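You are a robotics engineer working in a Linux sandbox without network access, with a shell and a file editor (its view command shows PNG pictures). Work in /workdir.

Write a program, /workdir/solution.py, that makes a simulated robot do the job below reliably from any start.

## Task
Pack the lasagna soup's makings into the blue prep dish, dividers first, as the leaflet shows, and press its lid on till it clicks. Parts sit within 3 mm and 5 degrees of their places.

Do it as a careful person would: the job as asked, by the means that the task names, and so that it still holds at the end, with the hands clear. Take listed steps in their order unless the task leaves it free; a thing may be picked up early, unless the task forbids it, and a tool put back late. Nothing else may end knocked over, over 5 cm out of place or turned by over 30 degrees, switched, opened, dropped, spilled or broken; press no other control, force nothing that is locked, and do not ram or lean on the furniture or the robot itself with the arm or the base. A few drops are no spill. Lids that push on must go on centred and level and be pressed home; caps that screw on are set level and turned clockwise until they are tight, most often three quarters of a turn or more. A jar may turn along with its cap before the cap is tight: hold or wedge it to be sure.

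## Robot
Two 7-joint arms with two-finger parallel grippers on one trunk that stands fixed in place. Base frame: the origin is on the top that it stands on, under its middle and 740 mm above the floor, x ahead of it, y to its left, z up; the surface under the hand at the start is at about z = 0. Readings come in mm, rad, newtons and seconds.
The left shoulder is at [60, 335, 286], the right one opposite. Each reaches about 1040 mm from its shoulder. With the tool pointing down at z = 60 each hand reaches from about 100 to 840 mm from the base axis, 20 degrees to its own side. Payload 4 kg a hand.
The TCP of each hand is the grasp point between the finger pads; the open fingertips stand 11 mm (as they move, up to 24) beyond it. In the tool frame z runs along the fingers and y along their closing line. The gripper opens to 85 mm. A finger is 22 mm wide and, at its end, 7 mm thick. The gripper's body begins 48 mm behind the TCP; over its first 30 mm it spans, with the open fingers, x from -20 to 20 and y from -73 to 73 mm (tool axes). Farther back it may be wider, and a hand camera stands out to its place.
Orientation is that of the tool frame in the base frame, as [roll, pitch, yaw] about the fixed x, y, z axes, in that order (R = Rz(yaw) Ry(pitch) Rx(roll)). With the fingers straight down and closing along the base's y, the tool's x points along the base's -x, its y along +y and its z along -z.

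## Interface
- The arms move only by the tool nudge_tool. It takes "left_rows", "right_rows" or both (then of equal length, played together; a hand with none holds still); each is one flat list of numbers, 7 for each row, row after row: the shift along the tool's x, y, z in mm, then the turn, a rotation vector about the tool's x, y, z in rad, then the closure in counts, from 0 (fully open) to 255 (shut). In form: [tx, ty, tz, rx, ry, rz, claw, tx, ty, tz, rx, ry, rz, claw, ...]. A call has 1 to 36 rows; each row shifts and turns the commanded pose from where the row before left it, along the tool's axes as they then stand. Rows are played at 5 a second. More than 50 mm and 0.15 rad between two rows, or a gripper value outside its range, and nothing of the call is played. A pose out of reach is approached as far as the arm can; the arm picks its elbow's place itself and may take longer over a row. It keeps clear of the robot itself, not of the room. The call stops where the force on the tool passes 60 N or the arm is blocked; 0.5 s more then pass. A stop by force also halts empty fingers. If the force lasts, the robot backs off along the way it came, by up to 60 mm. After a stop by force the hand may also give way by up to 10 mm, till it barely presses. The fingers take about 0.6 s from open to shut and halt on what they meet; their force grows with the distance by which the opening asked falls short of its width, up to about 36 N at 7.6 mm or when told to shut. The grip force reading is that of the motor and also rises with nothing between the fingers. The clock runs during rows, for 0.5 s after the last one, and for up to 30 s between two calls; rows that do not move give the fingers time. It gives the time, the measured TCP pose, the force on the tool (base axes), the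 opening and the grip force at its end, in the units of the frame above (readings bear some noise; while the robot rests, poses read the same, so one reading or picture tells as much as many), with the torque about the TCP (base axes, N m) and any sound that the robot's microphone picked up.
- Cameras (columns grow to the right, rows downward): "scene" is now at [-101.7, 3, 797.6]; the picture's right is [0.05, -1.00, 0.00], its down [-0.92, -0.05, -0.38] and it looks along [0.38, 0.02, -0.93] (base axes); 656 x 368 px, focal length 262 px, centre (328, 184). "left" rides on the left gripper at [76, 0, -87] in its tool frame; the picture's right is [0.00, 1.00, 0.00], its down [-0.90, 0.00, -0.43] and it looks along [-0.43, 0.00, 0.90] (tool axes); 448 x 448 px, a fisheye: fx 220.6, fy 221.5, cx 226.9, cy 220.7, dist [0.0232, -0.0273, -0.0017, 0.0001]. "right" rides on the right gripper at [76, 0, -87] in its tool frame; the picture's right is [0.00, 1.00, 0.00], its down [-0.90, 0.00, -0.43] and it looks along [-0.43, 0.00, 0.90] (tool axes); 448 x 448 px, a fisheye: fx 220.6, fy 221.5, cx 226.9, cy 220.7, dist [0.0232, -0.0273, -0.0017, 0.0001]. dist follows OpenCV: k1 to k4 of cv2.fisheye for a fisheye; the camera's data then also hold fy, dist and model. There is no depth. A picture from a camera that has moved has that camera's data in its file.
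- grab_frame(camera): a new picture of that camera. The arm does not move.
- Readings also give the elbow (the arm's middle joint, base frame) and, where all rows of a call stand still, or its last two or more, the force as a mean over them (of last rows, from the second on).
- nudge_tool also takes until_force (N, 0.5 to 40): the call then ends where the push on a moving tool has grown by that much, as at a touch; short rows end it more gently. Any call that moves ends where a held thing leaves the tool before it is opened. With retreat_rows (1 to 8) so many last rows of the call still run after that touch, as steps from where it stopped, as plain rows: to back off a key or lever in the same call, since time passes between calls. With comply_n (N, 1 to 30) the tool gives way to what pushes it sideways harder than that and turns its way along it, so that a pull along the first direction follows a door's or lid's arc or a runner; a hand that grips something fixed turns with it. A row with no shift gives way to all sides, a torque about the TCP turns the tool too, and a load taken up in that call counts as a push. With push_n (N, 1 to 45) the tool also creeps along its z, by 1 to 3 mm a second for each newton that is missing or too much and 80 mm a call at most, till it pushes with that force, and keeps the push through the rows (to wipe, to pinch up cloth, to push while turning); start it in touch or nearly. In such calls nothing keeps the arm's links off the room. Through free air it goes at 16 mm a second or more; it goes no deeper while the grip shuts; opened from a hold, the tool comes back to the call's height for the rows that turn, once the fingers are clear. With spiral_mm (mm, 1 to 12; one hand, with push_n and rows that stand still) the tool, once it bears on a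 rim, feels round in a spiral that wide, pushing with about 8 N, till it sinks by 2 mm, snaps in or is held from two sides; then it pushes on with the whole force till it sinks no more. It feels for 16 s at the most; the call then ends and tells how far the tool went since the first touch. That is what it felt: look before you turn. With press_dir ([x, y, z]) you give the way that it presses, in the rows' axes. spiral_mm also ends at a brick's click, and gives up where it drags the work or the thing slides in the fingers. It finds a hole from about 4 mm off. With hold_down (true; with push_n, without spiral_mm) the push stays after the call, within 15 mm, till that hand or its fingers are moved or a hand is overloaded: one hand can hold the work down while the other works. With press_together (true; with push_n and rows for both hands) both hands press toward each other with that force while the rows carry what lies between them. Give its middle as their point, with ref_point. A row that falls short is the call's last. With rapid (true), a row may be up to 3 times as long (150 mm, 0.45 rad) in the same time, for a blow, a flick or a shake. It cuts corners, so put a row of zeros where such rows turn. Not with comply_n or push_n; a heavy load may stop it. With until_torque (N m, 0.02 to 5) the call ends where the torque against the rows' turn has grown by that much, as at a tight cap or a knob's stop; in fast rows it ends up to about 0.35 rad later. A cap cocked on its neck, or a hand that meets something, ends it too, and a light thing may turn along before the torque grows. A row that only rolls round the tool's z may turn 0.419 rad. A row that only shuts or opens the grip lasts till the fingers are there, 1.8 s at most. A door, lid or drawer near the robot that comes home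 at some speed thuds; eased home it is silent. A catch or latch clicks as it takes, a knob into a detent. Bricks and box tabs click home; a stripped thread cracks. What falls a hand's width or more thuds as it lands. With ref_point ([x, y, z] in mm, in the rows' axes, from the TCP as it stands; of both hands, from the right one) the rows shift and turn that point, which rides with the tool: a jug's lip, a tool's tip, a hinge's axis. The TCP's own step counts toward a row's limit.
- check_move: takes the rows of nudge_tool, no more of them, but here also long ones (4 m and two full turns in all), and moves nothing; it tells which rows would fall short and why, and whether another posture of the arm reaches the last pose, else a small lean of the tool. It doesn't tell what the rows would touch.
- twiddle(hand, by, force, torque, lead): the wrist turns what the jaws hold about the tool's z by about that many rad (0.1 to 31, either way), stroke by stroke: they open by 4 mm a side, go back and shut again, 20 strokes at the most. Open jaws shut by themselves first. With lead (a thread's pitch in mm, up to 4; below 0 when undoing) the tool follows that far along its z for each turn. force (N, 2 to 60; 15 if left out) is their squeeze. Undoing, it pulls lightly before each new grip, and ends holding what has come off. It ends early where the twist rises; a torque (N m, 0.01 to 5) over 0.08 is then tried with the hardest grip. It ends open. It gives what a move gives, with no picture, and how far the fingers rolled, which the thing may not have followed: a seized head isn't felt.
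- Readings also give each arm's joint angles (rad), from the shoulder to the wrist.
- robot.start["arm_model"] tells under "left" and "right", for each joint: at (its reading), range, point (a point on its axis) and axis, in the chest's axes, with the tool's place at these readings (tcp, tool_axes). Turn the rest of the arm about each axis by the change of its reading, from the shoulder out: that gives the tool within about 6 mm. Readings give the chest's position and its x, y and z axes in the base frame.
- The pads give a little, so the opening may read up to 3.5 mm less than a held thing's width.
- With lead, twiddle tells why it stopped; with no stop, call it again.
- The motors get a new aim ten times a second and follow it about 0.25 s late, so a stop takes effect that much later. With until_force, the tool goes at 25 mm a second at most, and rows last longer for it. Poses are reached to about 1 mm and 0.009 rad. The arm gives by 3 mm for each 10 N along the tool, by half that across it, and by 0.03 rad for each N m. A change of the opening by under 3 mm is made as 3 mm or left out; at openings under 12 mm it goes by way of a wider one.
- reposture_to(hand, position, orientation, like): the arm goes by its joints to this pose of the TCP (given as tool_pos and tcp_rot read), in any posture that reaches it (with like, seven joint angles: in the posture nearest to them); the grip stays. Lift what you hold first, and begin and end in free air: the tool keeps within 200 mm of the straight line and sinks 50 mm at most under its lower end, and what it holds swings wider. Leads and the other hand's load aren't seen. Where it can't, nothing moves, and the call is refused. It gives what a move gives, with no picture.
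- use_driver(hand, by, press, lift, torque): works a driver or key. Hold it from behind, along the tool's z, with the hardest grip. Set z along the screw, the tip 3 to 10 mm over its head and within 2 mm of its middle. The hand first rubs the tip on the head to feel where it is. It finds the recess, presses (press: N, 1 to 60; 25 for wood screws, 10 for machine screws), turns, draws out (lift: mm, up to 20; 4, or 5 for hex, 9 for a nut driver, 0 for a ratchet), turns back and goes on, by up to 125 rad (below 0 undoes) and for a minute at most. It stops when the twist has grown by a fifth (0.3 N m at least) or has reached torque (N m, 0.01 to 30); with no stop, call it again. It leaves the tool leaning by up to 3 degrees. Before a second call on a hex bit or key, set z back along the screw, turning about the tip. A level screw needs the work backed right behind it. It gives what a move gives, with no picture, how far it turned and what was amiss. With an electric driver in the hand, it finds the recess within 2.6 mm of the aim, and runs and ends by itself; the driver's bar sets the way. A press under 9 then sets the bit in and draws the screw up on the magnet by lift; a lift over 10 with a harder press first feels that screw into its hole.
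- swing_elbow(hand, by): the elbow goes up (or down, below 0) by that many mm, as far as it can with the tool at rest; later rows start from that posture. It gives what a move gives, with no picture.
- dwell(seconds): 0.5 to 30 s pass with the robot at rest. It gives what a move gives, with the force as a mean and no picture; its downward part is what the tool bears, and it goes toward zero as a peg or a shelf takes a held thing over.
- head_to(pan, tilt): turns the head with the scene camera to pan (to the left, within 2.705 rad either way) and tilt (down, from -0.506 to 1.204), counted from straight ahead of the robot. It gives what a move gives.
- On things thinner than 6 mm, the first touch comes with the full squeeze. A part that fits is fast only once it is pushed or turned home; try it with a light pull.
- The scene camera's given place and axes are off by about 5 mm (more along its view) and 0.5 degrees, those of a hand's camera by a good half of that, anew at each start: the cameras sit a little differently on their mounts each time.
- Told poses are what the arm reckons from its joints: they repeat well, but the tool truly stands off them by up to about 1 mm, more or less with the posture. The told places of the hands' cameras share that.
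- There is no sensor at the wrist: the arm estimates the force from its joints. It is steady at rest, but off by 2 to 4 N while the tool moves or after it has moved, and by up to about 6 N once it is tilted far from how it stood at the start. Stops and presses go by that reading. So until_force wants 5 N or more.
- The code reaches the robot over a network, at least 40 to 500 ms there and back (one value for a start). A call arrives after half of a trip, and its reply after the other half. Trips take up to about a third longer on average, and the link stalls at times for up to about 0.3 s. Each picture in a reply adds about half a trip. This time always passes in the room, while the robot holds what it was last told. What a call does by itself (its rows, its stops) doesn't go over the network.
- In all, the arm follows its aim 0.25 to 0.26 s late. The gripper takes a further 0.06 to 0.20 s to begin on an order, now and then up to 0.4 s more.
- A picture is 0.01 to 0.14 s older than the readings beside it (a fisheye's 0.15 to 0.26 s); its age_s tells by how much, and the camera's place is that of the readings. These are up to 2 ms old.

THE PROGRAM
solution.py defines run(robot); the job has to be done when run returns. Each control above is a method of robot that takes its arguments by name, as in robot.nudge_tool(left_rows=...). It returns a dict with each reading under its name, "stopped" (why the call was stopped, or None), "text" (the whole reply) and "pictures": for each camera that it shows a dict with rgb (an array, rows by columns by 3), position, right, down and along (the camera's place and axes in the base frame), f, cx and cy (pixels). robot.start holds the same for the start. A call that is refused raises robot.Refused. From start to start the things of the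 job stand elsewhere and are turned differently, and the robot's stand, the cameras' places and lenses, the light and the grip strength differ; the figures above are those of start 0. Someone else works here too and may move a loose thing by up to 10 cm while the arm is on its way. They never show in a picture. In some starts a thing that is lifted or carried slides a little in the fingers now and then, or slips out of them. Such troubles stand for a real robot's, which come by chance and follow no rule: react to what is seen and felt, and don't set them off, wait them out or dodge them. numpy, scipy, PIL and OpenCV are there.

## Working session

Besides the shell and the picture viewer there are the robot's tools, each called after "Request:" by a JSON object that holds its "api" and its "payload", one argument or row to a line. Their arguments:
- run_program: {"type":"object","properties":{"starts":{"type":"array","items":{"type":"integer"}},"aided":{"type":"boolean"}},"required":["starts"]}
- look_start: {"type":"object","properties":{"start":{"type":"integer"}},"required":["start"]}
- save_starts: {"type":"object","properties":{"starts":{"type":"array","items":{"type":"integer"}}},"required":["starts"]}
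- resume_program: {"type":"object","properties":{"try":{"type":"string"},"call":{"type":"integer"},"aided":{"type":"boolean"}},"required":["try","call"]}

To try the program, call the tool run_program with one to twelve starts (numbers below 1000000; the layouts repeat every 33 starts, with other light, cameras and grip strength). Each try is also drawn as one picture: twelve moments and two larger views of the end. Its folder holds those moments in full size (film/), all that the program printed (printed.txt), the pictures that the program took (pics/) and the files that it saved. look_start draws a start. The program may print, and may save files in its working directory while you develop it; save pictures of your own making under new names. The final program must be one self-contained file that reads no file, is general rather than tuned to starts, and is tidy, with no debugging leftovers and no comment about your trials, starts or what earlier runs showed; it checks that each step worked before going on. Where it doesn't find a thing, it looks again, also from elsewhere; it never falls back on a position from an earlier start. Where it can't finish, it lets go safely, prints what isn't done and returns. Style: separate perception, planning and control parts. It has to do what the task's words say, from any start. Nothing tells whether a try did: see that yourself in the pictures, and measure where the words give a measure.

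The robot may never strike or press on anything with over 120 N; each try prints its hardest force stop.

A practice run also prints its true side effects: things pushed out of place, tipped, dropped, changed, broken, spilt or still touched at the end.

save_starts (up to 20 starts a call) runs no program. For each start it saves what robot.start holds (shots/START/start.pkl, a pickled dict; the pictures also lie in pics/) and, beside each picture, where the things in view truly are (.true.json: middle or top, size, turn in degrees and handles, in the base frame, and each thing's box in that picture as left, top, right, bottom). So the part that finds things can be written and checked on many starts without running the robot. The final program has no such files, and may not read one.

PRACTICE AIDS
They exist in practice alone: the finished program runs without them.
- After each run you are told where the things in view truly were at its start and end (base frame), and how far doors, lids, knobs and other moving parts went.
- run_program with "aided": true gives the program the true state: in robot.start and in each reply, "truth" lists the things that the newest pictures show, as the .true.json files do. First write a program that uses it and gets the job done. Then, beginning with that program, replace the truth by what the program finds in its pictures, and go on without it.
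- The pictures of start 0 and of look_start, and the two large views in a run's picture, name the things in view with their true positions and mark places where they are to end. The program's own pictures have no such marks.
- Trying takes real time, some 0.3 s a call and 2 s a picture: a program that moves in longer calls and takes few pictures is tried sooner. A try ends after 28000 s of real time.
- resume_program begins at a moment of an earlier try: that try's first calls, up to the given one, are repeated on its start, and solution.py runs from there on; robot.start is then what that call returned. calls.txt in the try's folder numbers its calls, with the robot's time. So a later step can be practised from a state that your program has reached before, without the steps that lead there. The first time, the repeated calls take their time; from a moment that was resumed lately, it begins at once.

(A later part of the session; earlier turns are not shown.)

```bash
cd /workdir; head -c 29000 src/h_job.py
```

```text
# ======================================================================================================
# The job
# ======================================================================================================

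TRIES = 10
LOOKOUTS = [(330, 230), (330, -230), (150, 400), (150, 60), (200, -400), (520, 400), (520, -400), (560, 0), (720, 100)]
WELL_PLACED, PLACED, WELL_TURNED = 2.2, 2.8, np.radians(3.5)  # as measured, with a margin for the measure's error
IN_GROOVES = 4.5  # a divider that seems this near to its place is held there by its grooves


def good_enough(part, miss, allowed):
    return miss is not None and miss[0] < (IN_GROOVES if part.is_divider else allowed) and miss[1] < WELL_TURNED


@dataclass
class Load:
    """A part in a hand."""
    part: Thing
    hand: str
    grip: np.ndarray  # the tool's pose in the part's frame
    fingers: Handling | Clasp
    source: np.ndarray = None  # where it may be put back
    place: np.ndarray = None  # its pose in the dish, the way round that suits the arm


class Job:
    def __init__(self, robot):
        self.kit, self.body = Kit(), Body(robot)
        self.planner = Planner(self.body.arms, self.kit, self.body.posture)
        self.eyes = Eyes(self.body, self.kit, robot.start["pictures"])
        self.load = None

    def do(self):
        self.survey()
        self.insist(self.inspect_dish, self.kit.dish)
        for part in self.kit.parts:
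            self.insist(self.pack, part)
        self.insist(self.close, self.kit.lid)

    def insist(self, step, thing):
        """Repeat a step till it works."""
        for _ in range(TRIES):
            try:
                return step(thing)
            except Setback as setback:
                print(f"{thing.name}: {setback}")
                self.let_go()
        raise Unfinished(f"too many setbacks with the {thing.name}")

    # ---- Getting about

    def travel(self, hand, posture):
        """Bring an arm to a posture by the first route that the robot accepts; False where there is none."""
        balls, carried = hand_balls(min(self.body.gap(hand), OPEN)), []
        if self.load and self.load.hand == hand:
            balls, carried = np.vstack([balls, load_balls(self.load.part, self.load.grip)]), [self.load.part]
        for refusals in range(4):
            if np.abs(posture - self.body.posture(hand)).max() < 0.01:
                return True
            route = next(itertools.islice(self.planner.routes(hand, posture, balls, carried), refusals, None), None)
            if route is None:
                break
            if all(self.body.swing(hand, stop) for stop in route):
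                return True
        return False

    def park(self, hand):
        parked = self.planner.parked(hand)
        if np.abs(parked - self.body.posture(hand))[[1, 3, 5]].max() > 0.1:
            self.body.rise(hand, CARRY)
            self.travel(hand, parked)

    def bring(self, hand, posture):
        """Bring an arm to a posture, with the other one out of its way."""
        self.body.rise(hand, CARRY)
        self.park(other(hand))
        return self.travel(hand, posture)

    def stand(self, highs, lows, balls, costs=0.0, hands=HANDS, ignore=()):
        """Bring a hand to one of the high poses, from which it can go on to the low one; gives the hand and the index."""
        for hand, index, posture in self.planner.stands(highs, lows, costs, hands, balls, ignore)[:6]:
            if self.bring(hand, posture):
                return hand, index
        raise Setback("no hand gets there")

    def hover(self, poses, costs=0.0):
        """Bring the load over one of the poses of the tool; gives its index."""
        load = self.load
        return self.stand(overhead(poses), np.array(poses), hand_balls(load.fingers.width + 4), costs,
                          [load.hand], [load.part, *self.kit.filled_dish()])[1]

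    # ---- Looking

    def survey(self):
        for hand in (*HANDS, HANDS[0]):
            self.park(hand)
        self.body.turn_head(0.0, 1.05)
        self.eyes.search([thing for thing in self.kit.things if not thing.is_divider], [self.eyes.look("scene"), *self.eyes.first_views])
        if self.kit.leaflet.pose is None:
            self.eyes.search([self.kit.leaflet], [self.examine(flat_pose(330, 0), 400)])

    def examine(self, spot, height, turns=12):
        """A view of a spot from above, by whichever hand gets there most easily, in one of so many even turns."""
        leans = [(yaw_of(spot) + FULL_TURN * k / turns, lean) for k in range(turns) for lean in (0.0, -0.3, 0.3, -0.6)]
        poses = np.array([tool_pose([*spot[:2, 3], 0], *lean) @ pose_of((-45, 0, -height)) for lean in leans])
        hand, _ = self.stand(poses, poses, hand_balls(OPEN), [4 * abs(lean) for _, lean in leans])
        self.body.grip(hand, OPEN)
        self.body.settle()
        return self.eyes.look(hand)

    def views_of(self, spots, height):
        """Yield views of those of the spots that a hand gets to."""
        for spot in spots:
            with suppress(Setback):
                yield self.examine(spot, height)

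    def overviews(self, last):
        """Yield views of the whole table, beginning where a thing was last."""
        spots = [flat_pose(*spot) for spot in LOOKOUTS]
        if last is not None:
            spots.sort(key=lambda spot: apart(spot, last)[0])
            yield from self.views_of([last], 260)
        for hand in HANDS:
            self.park(hand)
        yield self.eyes.look("scene")
        yield from self.views_of(spots, 330)

    def find(self, part):
        """Look for a part, any way up: around where it was, then all over the table. A doubtful sighting counts last."""
        last, tried, sightings = part.pose, [], []
        for view in self.overviews(last):
            spots = self.eyes.suspects(part, view)[:3]
            if last is not None:
                spots = sorted([*spots, at_height(last, 0)], key=lambda spot: apart(spot, at_height(last, 0))[0] or 110)
            for spot in spots:
                if all(apart(spot, done)[0] > 40 for done in tried):
                    tried.append(spot)
                    sightings += filter(None, [self.locate(part, spot)])
                merit, pose = max(sightings, key=lambda sighting: sighting[0], default=(0.0, None))
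                if merit > max(0.75 - 0.05 * len(tried), GLIMPSED):
                    return self.kit.rest_on(part, pose)
        if not sightings:
            raise Unfinished(f"the {part.name} is nowhere to be seen")
        self.kit.rest_on(part, max(sightings, key=lambda sighting: sighting[0])[1])

    def locate(self, part, spot):
        """Look at a spot from three sides; gives (merit, pose) if the part lies there."""
        views = list(self.views_of([shifted(spot, offset) for offset in circle(60, 0, 3)], 180))
        if views and apart(spot, self.kit.dish.pose)[0] < 130:
            self.eyes.follow(self.kit.dish, min(views, key=lambda view: apart(view.pose, self.kit.dish.pose)[0]))
        return self.eyes.locate(part, views, spot) if len(views) > 1 else None

    def inspect_dish(self, dish):
        """Measure the dish and learn which way round it stands; gives the view of it."""
        overviews = self.overviews(dish.pose)
        for _ in range(6):
            before = dish.pose
            view = None if before is None else self.examine(before, 160, 4)
            if view is None or not self.eyes.follow(dish, view):
                if not any(self.eyes.search([dish], [view]) for view in overviews):
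                    raise Unfinished("the dish is nowhere to be seen")
            elif apart(dish.pose, before)[0] < 40 and self.eyes.orient(dish, view):
                return view
        raise Setback("it cannot be made out")

    # ---- Taking

    def fetch(self, part):
        """Get a part into a hand, held as it is to go into the dish."""
        for _ in range(6):
            part.attempts += 1
            if part.pose is None or part.lost:
                self.find(part)
            with suppress(Moved):
                plan = self.approach(part) if self.kit.lies_well(part) and part.attempts % 5 else None
                if plan:
                    return self.take(part, plan, self.confirm(part, plan.hand, plan.source))
                self.rescue(part)
                if part.is_divider:
                    return self.hand_over()
                self.set_down()
        raise Setback("it does not stay where it was seen")

    def confirm(self, part, hand, expected):
        """The pose of a part that lies well, as the hand over it sees it; it has to be about the expected one."""
        self.body.settle()
        view = self.eyes.look(hand)
        part.lost = not (self.eyes.follow(part, view) and self.eyes.orient(part, view))
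        pose = part.nearest_alike(part.pose, expected)
        distance, angle = apart(pose, expected)
        if part.lost or distance > 20 or angle > 0.2:
            raise Moved("it is not where it was seen")
        return pose

    def approach(self, part):
        """Bring a hand over a part, by the best plan that the robot can follow; None where there is none."""
        for plan in self.planner.plans(part)[:10]:
            if self.bring(plan.hand, plan.posture):
                self.body.grip(plan.hand, plan.opening)
                if self.body.can_reach(plan.hand, plan.source @ plan.grip):
                    return plan
        return None

    def take(self, part, plan, source):
        """Go down to a part, make sure that it is between the fingers, grip and lift it."""
        body, hand, target = self.body, plan.hand, source @ plan.grip
        body.line(hand, at_height(target, body.aim[hand][2, 3]))
        seen = self.eyes.measure(part, self.eyes.look(hand), source) if body.feel(hand, target) else None
        if seen is None or apart(seen, source)[0] > 5:
            body.rise(hand, CARRY)
            raise Moved("it is not between the fingers")
        part.pose = source = at_height(seen, source[2, 3])
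        if apart(source @ plan.grip, body.tool(hand))[0] > 1:
            body.line(hand, source @ plan.grip)
        self.lift(Load(part, hand, plan.grip, HANDLING[part.shape], source if self.kit.in_dish(part) is None else None))

    def lift(self, load, height=CARRY):
        self.body.grip(load.hand, load.fingers.squeeze)
        self.load = load
        self.check_grip()
        self.body.rise(load.hand, height)
        self.check_grip()

    def holds(self):
        """Whether the load is still in the fingers. If not, it is noted as lost under the hand."""
        load, gap = self.load, self.body.gap(self.load.hand)
        if max(load.fingers.squeeze + 1.5, load.fingers.width - 5) < gap < load.fingers.width + 4:
            return True
        self.load, load.part.lost = None, True
        load.part.pose = flat_pose(*(self.body.tool(load.hand) @ inverse(load.grip))[:2, 3])
        self.body.grip(load.hand, min(gap + 6, OPEN))
        return False

    def check_grip(self):
        if not self.holds():
            raise Setback("it is not in the fingers")

    def release(self):
        body, load, self.load = self.body, self.load, None
        load.part.pose = body.tool(load.hand) @ inverse(load.grip)
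        body.grip(load.hand, body.gap(load.hand) + (12 if load.part.is_divider else 4))
        body.rise(load.hand, CARRY)

    # ---- Things that lie awkwardly

    def rescue(self, part):
        """Take a part in whichever way a hand gets to it. Where none does, drag it clear for the next try."""
        body = self.body
        for clasp in CLASPS[part.shape]:
            grips, costs = loose_grips(part, clasp)
            picks = part.pose @ grips
            try:
                hand, index = self.stand(backed_off(picks, 110), picks, clasp.balls, costs, ignore=[part])
            except Setback:
                continue
            body.grip(hand, clasp.opening)
            if self.kit.lies_well(part):
                picks = self.confirm(part, hand, part.pose) @ grips
            part.tried_grips += (grips[index],)
            body.line(hand, backed_off(picks[index], 70))
            body.feel(hand, picks[index])
            if apart(body.tool(hand), picks[index])[0] > 3:
                body.line(hand, backed_off(picks[index], 110))
                break
            return self.lift(Load(part, hand, grips[index], clasp), CARRY + 40)
        part.lost = True
        self.drag(part, self.planner.roomier(part))
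        raise Setback("there was no room for the fingers")

    def set_down(self):
        """Put the load back where it was, or else on a free spot, as upright as can be."""
        body, load = self.body, self.load
        poses = list(self.planner.resting_poses(load.part, load.grip, load.fingers.width + 4, body.tool(load.hand)[:2, 3]))
        costs = [9.0] * len(poses)
        if load.source is not None:
            poses, costs = [*poses, load.source], [*costs, 0.0]
        pose = poses[self.hover(np.array(poses) @ load.grip, costs)]
        self.check_grip()
        body.line(load.hand, at_height(pose @ load.grip, body.aim[load.hand][2, 3]))
        body.feel(load.hand, shifted(pose @ load.grip, -Z))
        self.release()
        self.kit.rest_on(load.part, pose)
        load.part.lost = not self.kit.lies_well(load.part)

    def hand_over(self):
        """Let the other hand take the held divider by its top, unless it is held by it."""
        body, load, part = self.body, self.load, self.load.part
        if lean_of(load.grip) < 0.7:
            return
        giver, taker = load.hand, other(load.hand)
        for pose, grip, giving, taking in self.planner.meetings(part, giver, load.grip)[:6]:
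            if self.bring(giver, giving) and body.line(giver, pose @ load.grip):
                self.check_grip()
                part.pose = pose
                body.grip(taker, HANDOVER_OPENING)
                if self.travel(taker, taking) and body.feel(taker, pose @ grip):
                    break
                body.line(taker, backed_off(body.aim[taker], 110))
        else:
            raise Setback("the hands do not meet")
        body.grip(taker, HANDLING[part.shape].squeeze)
        self.load = Load(part, taker, grip, HANDLING[part.shape])
        body.grip(giver, load.fingers.width + 24)
        body.line(giver, backed_off(body.aim[giver], 70))
        self.check_grip()

    def drag(self, part, target, by_wall=0.0):
        """Press on a part with the fingers shut and drag it to the target; gives the hand."""
        body, heights = self.body, np.arange(0.0, 160)
        above = at_height(part.pose @ part.middle, 0)[:3, 3] + heights[:, None] * Z
        top = heights[np.min([solid.gaps(above) for solid in part.bodies()], 0) < 0.5].max()
        path = [at_height(target @ flat_pose(*stop), top - 5 + fingertip(0)) for stop in dragging(part, target, by_wall)]
        turns = np.array([tool_pose((0, 0, 0), turn) for turn in (np.pi / 2, -np.pi / 2, 0, np.pi)])
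        hand, index = self.stand(overhead(path[0] @ turns), path[0] @ turns, hand_balls(0), [0, 0, 2, 2],
                                 ignore=[part, *self.kit.filled_dish()])
        body.grip(hand, 0)
        body.line(hand, overhead([path[0] @ turns[index]])[0])
        if body.feel(hand, shifted(path[0] @ turns[index], Z * 8)):
            for stop in path:
                body.line(hand, stop @ turns[index], 3.0)
        body.rise(hand, CARRY)
        return hand

    # ---- Putting into the dish

    def carry(self, part):
        """Take a part and bring it over the dish."""
        self.fetch(part)
        load, places = self.load, places_for(part)
        load.place = places[self.hover([release_pose(part, self.kit.dish.pose @ place, load.grip) for place in places])]

    def line_up(self):
        """Bring the load just over its place, going by pictures of it and of the dish; gives where to let it go."""
        body, load, dish = self.body, self.load, self.kit.dish
        for _ in range(7):
            body.settle()
            self.check_grip()
            view = self.eyes.look(load.hand)
            grip = self.eyes.measure_grip(load.part, view, load.grip)
            if grip is None:
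                raise Setback("it has shifted in the fingers")
            load.grip = grip
            if not self.eyes.follow(dish, view, load) and not self.eyes.search([dish], [view, self.eyes.look("scene")]):
                raise Setback("the dish is not to be seen")
            target = release_pose(load.part, dish.pose @ load.place, grip)
            near = ready_pose(load.part, target, grip)
            distance, angle = apart(near, body.tool(load.hand))
            if distance < 2.0 and angle < 0.015:
                return target
            distance = apart(at_height(near, 0), at_height(body.tool(load.hand), 0))[0]
            if distance > 12 or angle > 0.1:
                body.rise(load.hand, CARRY)
            if distance > 25 or angle > 0.25:
                self.hover([target])
            elif not (body.line(load.hand, at_height(near, body.aim[load.hand][2, 3])) and body.feel(load.hand, near)):
                raise Setback("something is in the way over the dish")
        raise Setback("it does not come to lie over its place")

    def lower(self, beyond):
        """Lower the load to where it is let go, and feel `beyond` that for the dish."""
        body, hand = self.body, self.load.hand
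        for _ in range(3):
            target = self.line_up()
            body.line(hand, at_height(target, body.aim[hand][2, 3]))
            body.feel(hand, shifted(target, -Z * beyond))
            if body.tool(hand)[2, 3] < target[2, 3] + 3.5:
                return
            body.rise(hand, CARRY)
        raise Setback("it does not go in")

    def thread(self):
        """Slide the held divider down its grooves to the dish's floor."""
        body, load = self.body, self.load
        for _ in range(4):
            target = self.line_up()
            *steps, last = threading(load.part, target, load.grip)
            if all(body.feel(load.hand, step) for step in steps):
                body.feel(load.hand, last, FIRM)
            self.check_grip()
            if body.tool(load.hand)[2, 3] < target[2, 3] + 2.5:
                return
            self.square()
        raise Setback("it does not go in")

    def square(self):
        """Press the held divider's lower edge on the dish's rim, so that it sits level in the fingers again."""
        body, load, dish = self.body, self.load, self.kit.dish
        on_rim = dish.pose @ pose_of((0, 77.5, RIM - FLOOR) if load.part.shape == "long" else (77.5, 0, RIM - FLOOR)) @ load.place
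        body.rise(load.hand, CARRY + 15)
        body.line(load.hand, at_height(on_rim @ load.grip, CARRY + 15))
        if not body.feel(load.hand, shifted(on_rim @ load.grip, -Z * 9), FIRM):
            load.grip = inverse(on_rim) @ body.tool(load.hand)
        body.line(load.hand, shifted(body.aim[load.hand], Z * 9))

    def pack(self, part):
        """Bring a part to its place from wherever it is."""
        if part.pose is None or part.lost:
            self.find(part)
        if part.packed or self.kit.in_own_compartment(part):
            part.packed = True
            for neighbour in self.kit.parts[:self.kit.parts.index(part) + 1]:
                if neighbour.shape == part.shape:
                    self.correct(neighbour)
            return
        self.carry(part)
        hand = self.load.hand
        if part.is_divider:
            self.thread()
        else:
            self.lower(0.0 if HANDLING[part.shape].lowest_tips else 2.0)
        self.release()
        part.pose, part.packed = self.kit.goal(part), True
        self.correct(part, hand)

    def misplacement(self, part, view):
        """How far a packed part lies from its place, as a distance and an angle; None if it isn't seen there."""
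        seen = self.eyes.measure_in_dish(part, view) if self.eyes.follow(self.kit.dish, view) or part is self.kit.lid else None
        if seen is None:
            return None
        part.pose = part.nearest_alike(seen, self.kit.goal(part))
        return apart(part.pose, self.kit.goal(part))

    def look_at_place(self, part, hand=None):
        """The misplacement of a packed part, as seen by a hand that is over it, or else from other sides."""
        if hand:
            self.body.grip(hand, OPEN)
        miss = hand and self.misplacement(part, self.eyes.look(hand))
        for height in (130, 200):
            miss = miss or self.misplacement(part, self.examine(self.kit.goal(part), height, 4))
        if not miss:
            part.packed, part.lost = False, True
            raise Setback(f"the {part.name} is not at its place")
        return miss

    def correct(self, part, hand=None):
        """Make sure that a packed part lies at its place; drag it there if need be."""
        for allowed in [WELL_PLACED] * 3 + [PLACED] * 3:
            miss = self.look_at_place(part, hand)
            if good_enough(part, miss, allowed):
                return
            if part.is_divider:
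                break
            goal = self.kit.goal(part) if part.period else at_height(self.kit.dish.pose @ pose_of(part.place[:3, 3]), FLOOR)
            hand = self.drag(part, goal, wall_beside(part, part.place) * (miss[1] > WELL_TURNED))
        part.packed, part.lost = False, True
        raise Setback(f"the {part.name} stays beside its place")

    def check_contents(self):
        view = self.inspect_dish(self.kit.dish)
        misses = [self.misplacement(part, view) if part.packed else None for part in self.kit.parts]
        for part, miss in zip(self.kit.parts, misses):
            if not good_enough(part, miss, PLACED):
                self.insist(self.pack, part)

    def close(self, lid):
        """Check the dish's contents, set the lid on and press it till it clicks."""
        body = self.body
        if lid.lost:
            self.find(lid)
        if lid.pose is not None and lid.pose[2, 3] > FLOOR:
            self.rescue(lid)
            self.set_down()
        self.check_contents()
        self.carry(lid)
        hand = self.load.hand
        body.heard = ""
        self.lower(0.0)
        for force in (40.0, 45.0, 45.0):
            if not body.snapped():
                body.press(hand, force)
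        self.release()
        if not body.snapped():
            raise Setback("it does not click")
        lid.pose, lid.packed = self.kit.goal(lid), True
        body.grip(hand, OPEN)

    # ---- Giving up a try

    def let_go(self):
        """Put down what is held and bring the hands up."""
        body = self.body
        body.settle()
        if self.load and self.holds():
            part = self.load.part
            with suppress(Setback):
                self.set_down()
            if self.load and self.holds():
                body.feel(self.load.hand, at_height(body.aim[self.load.hand], 20))
                self.release()
            part.lost = True
        for hand in HANDS:
            body.rise(hand, CARRY)

    def withdraw(self):
        self.let_go()
        for hand in HANDS:
            self.body.rise(hand, CARRY + 60)


def run(robot):
    job = Job(robot)
    try:
        job.do()
    except (Unfinished, Setback, robot.Refused) as trouble:
        left = [thing.name for thing in (*job.kit.parts, job.kit.lid) if not thing.packed]
        print(f"Not finished: {trouble}. Not in place: {', '.join(left)}.")
    else:
        print("All is packed and the lid is on.")
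    job.withdraw()
```

```bash
cd /workdir; tail -c +29001 src/h_job.py
```

```text
(no output)
```

```bash
cd /workdir; cp -r src src_old3; awk 'length>120 {print FILENAME":"FNR": "$0}' src/*.py | sed 's/^src\///'
```

```text
b_things.py:65:         return max((self.spun(pose, axis * FULL_TURN * k / count) for k in range(count)), key=lambda p: p[2, 2] - abs(p[2, 1]))
b_things.py:87:             Thing("short divider", "short", (149, 4, 48), HALF_TURN, flat_pose(CROSSING, 0, FLOOR, np.pi / 2), rest=FLOOR),
b_things.py:136:         """Note a part that was found lying anyhow. Where it is about flat on a known level, it is taken to lie on it."""
b_things.py:144:             if abs(level + half - z) < 4 and tilt_of(upright) < (0.16 if part.period == ROUND or part.is_divider else 0.07):
c_camera.py:131:         return ramp(self.morphed(light, cv2.MORPH_TOPHAT, size), faint, clear) * ramp(self.tone[1], 0.4, 0.25) * ramp(self.tone[2], -0.7, -0.3)
c_camera.py:140:     "brown": lambda view: view.morphed(view.coloured(38, 20, 0.15, 0.35) * ramp(view.tone[2], 0.15, -0.1), cv2.MORPH_CLOSE, 8),
c_camera.py:145:     "ice": lambda view: view.coloured(-155, 35, 0.03, 0.08) * ramp(view.tone[1], 0.35, 0.22) * ramp(view.tone[2], -0.5, -0.1),
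c_camera.py:224:     """Points of a model's outline with its direction. Crossing it from left to right, the cue falls by `least` or more."""
c_camera.py:243:     fall, slope = (-ndimage.gaussian_filter1d(profile, blur / step, axis=1, order=1) * 2.5 / step for blur in (1.0, 0.7))
c_camera.py:244:     merit = np.minimum(fall, 3 * stroke.least + 0.3 * fall) * (np.abs(offsets) <= reach) * (1 - 0.35 * (offsets / (reach + 1)) ** 2)
c_camera.py:284:                     slack = stroke.slack * view.focal[0] / np.linalg.norm(moved(place(params), part.points) - view.eye, axis=1)
d_eyes.py:72:                 parts += [Rod(joints[6], moved(tool, -70 * Z), 50), Solid(box_points((-25, 105), (-70, 70), (-170, -20))).at(tool)]
d_eyes.py:82:                 bodies.append(Backdrop(Solid(moved(near.pose, near.corners[:, None] + circle(22, 0, 4)).reshape(-1, 3))))
d_eyes.py:92:         return [Backdrop(body) for near in self.kit.known([part]) if near.shape == part.shape for body in near.bodies()] \
d_eyes.py:108:         fits = [fit_outline([view], outlines[thing.shape], start, (loose, loose, 0.3 if thing.is_divider else float_by, 0, 0, turn),
d_eyes.py:137:             poses = [pose for score, pose in self.candidates(thing, view, around(last, 130), load) if score > LIKELY[thing.shape]]
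d_eyes.py:138:             fits = sorted([self.fit(thing, view, pose, blockers) for pose in poses], key=lambda fit: apart(fit.pose, last)[0])
d_eyes.py:139:         poses = [fit.pose for fit in fits if fit.support > (GLIMPSED if load and load.part is self.kit.lid else SUPPORTED)]
d_eyes.py:144:             others = [pose for pose in (*poses, twin.pose, last) if pose is not None and apart(pose, thing.pose)[0] > 24]
d_eyes.py:166:             pose for score, pose in self.candidates(part, view, around(goal, 45), height=goal[2, 3])[:2] if score > 0.25]
d_eyes.py:173:         """(score, pose) for a part in each of the attitudes, with its lowest point at one of the lifts; the likeliest first."""
d_eyes.py:180:             options += [(score, pose @ attitude) for score, pose in scan(views, loose_pattern(part, attitude), turns, area, step, hidden)]
d_eyes.py:188:         return [at_height(pose, 0) for score, pose in sorted(options, key=lambda option: remoteness(option[1]) - option[0]) if score > 0.8]
d_eyes.py:191:         """(merit, pose) for a part that lies near a spot, any way up and on anything, going by views from several sides; or None."""
d_eyes.py:193:         guesses = [pose for score, pose in self.loose_candidates(part, views, area, 4, ATTITUDES[part.shape], LIFTS)[:8] if score > 0.15] \
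d_eyes.py:194:             + [pose for view in views for score, pose in self.candidates(part, view, area)[:1] if score > LIKELY[part.shape]] \
d_eyes.py:215:         along, heights, cue = (CROSSING, (32, 37, 42), whiteness) if divider.shape == "long" else (0.0, (6, 11, 16), warmth)
d_eyes.py:219:             shown = np.array([cue(sample(view.rgb, view.project(moved(way, points)))).reshape(3, -1).mean(1) for view in views])
d_eyes.py:234:             slid = max((fit(start, (2, 0.7, 3, 0.02 * knob, 0.08, 0.05 if knob else 0.005), (8, 5, 3, 2, 2)) for start in starts),
d_looks.py:40:                 ("paper", np.vstack([on_sheet((-225, 225), (0.05, 0.15, 0.25)), on_sheet((-180, -90, 0, 90, 180), [-0.05])]), -0.2)],
d_looks.py:46:                ("wood", spread_along(88, 55, 9, 20, 20), -0.4), ("wood", box_points((-70, -60, 60, 70), (0, SLOT), [30]), -0.2)],
d_looks.py:50:                 ("brown", spread_along(61, 19, 19, 14, 12), -0.7), ("orange", box_points((-40, 0, 40), [0], [20]), -0.1)],
d_looks.py:52:                 ("red", box_points((-7, 7), (-18, 0, 18), [26]), 0.3), ("yellow", spread_along(66, 34, 9, 26, 15), -0.5)],
d_looks.py:55:     "lid": [("line", spread_along(113, 83, 3, 8, 14), 0.7), ("ice", np.vstack([circle(4, 33, 3), circle(11, 32, 6)]), 0.3),
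d_looks.py:96: DISH_HULL = np.vstack([ring_points(109, 79, 6, 0)] + [ring_points(109.7 - d, 79.7 - d, 6 - d, RIM - 2.5 + 2.5 * np.sin(a))
d_looks.py:97:                                                       for a in np.linspace(0, np.pi / 2, 5) for d in [2.5 - 2.5 * np.cos(a)]])
d_looks.py:146:     return [replace(contour(NOODLE_HULL, eye, 2, warmth, 10), slack=1.0)] + [Stroke(*resample(line, 2, False), ruddiness, 8) for line in band]
d_looks.py:151:     flanks, ends = contour(sausage_hull(14.7), eye, 1.5, faint_red, 1.4), contour(sausage_hull(12.5), eye, 1.5, warmth, 7, 1.5)
d_looks.py:152:     return [replace(kept(stroke, (np.abs(stroke.points[:, 0]) < 44) == (stroke is flanks)), slack=1.0) for stroke in (flanks, ends)]
e_arm.py:10: TRUNK = [Rod((0, 0, 0), (5, 0, 130), 52), Rod((-10, 0, 130), (-105, 0, 760), 35), Rod((-115, -40, 805), (-115, 40, 805), 60)]
e_arm.py:108:     pad = np.vstack([box_points((-11, 11), (side, side + 7), (tip - 38, tip)), box_points((-9, 9), [side + 13], (tip - 38, tip - 9))])
e_arm.py:110:     outer = np.vstack([box_points((-14, 14), (side + 8, side + 33), [tip - 43]), box_points((-19, 19), (20, 72), [-85])])
f_plan.py:59:             *(Clasp(48, opening, 43, (8, 4.5, 1.4), (40, -40, 15, -15, 60, -60), (-np.pi / 2, np.pi / 2), (0,)) for opening in (64, 55))]
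f_plan.py:69:     "sausage": [Clasp(28, opening, 23.5, (6, 2, -2), (0, -18, 18, -34, 34), (0, -0.35, 0.35, -0.7, 0.7)) for opening in (46, 35)],
f_plan.py:122:     for depth, offset, roll, pitch, spin in itertools.product(clasp.depths, clasp.offsets, clasp.rolls, clasp.pitches, clasp.spins):
f_plan.py:123:         grip = part.middle @ pose_of(rotvec=X * roll) @ tool_pose((offset, 0, 0), spin, pitch) @ pose_of(Z * (depth - tips[0, 2]))
f_plan.py:149:     """Tool poses that lead a divider into its grooves: one corner dips in, feels for its wall, and the other follows."""
f_plan.py:152:     steps = ((-2.5, RIM + 4, tilt), (-2.5, RIM - 11, tilt), (2.5, RIM - 11, tilt), (1.2, RIM - 15, 0), (0.8, FLOOR - 2, 0))
f_plan.py:170:             path += [np.array([6 * (-1) ** k, here[1] + (y - here[1]) * min((k + 0.5) / count, 1)]) for k in range(count + 1)]
f_plan.py:208:         idle_tool, idle_joints, _ = self.arms[other(hand)].forward(self.posture_of(other(hand)) if idle is None else idle)
f_plan.py:223:         """Postures at the high poses (poses by twists) from which the tool can go straight to the low ones, and their costs."""
f_plan.py:259:         puts = np.array([release_pose(part, self.kit.dish.pose @ place, grip) for grip in grips for place in places_for(part)])
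f_plan.py:263:             last, last_cost = self.postures_for(hand, overhead(puts), puts, hand_balls(handling.width + 4), [part, *self.kit.filled_dish()])
f_plan.py:270:                 options.append((table.min(), Plan(hand, grips[g], sources[s], first[g, s * len(TWISTS) + table.argmin()], opening)))
f_plan.py:282:             + 0.3 * np.abs(np.linalg.norm(spots, axis=1) - 430) + np.maximum(spots[:, :2] @ among[:, :2].T + among[:, 2], 0).max(1)
f_plan.py:289:         lowest = min(moved(attitude, part.corners)[:, 2].min(), (moved(attitude @ grip, balls[:, :3])[:, 2] - balls[:, 3]).min())
f_plan.py:290:         return np.array([flat_pose(*spot, -lowest, yaw) @ attitude for spot in self.free_spots(part, near)[:12:3] for yaw in ALL_ROUND])
f_plan.py:293:         """A flat pose to which a part can be dragged straight, and in which a hand gets to it; else one in the freest direction."""
f_plan.py:296:         here = flat_pose(*(part.pose @ part.middle)[:2, 3], 0, yaw_of(self.kit.dish.pose if part.period == ROUND else part.pose))
f_plan.py:302:             ways = sorted([way for way in ways if crowding(distance * way) < most], key=lambda way: crowding(distance * way, 40))
f_plan.py:307:                 for _, index, _ in self.stands(backed_off(picks, 110), picks, 0.0, HANDS, clasp.balls + [0, 0, 0, 4 * (self.kit.in_dish(part) is None)], [part]):
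f_plan.py:317:         poses = np.array([pose_of(spot, turn) @ inverse(part.middle) for turn in Rotation.random(600, random_state=0).as_rotvec()])
f_plan.py:323:             some = poses[(gives[:, 2] < 0.1) & (takes[:, 2] < 0.1) & (gives[:, 1] * inwards > 0.3) & (takes[:, 1] * inwards < -0.3)]
h_job.py:81:         """Bring a hand to one of the high poses, from which it can go on to the low one; gives the hand and the index."""
h_job.py:99:         self.eyes.search([thing for thing in self.kit.things if not thing.is_divider], [self.eyes.look("scene"), *self.eyes.first_views])
h_job.py:130:         """Look for a part, any way up: around where it was, then all over the table. A doubtful sighting counts last."""
h_job.py:274:         poses = list(self.planner.resting_poses(load.part, load.grip, load.fingers.width + 4, body.tool(load.hand)[:2, 3]))
h_job.py:313:         path = [at_height(target @ flat_pose(*stop), top - 5 + fingertip(0)) for stop in dragging(part, target, by_wall)]
h_job.py:389:         on_rim = dish.pose @ pose_of((0, 77.5, RIM - FLOOR) if load.part.shape == "long" else (77.5, 0, RIM - FLOOR)) @ load.place
h_job.py:418:         seen = self.eyes.measure_in_dish(part, view) if self.eyes.follow(self.kit.dish, view) or part is self.kit.lid else None
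h_job.py:444:             goal = self.kit.goal(part) if part.period else at_height(self.kit.dish.pose @ pose_of(part.place[:3, 3]), FLOOR)
```

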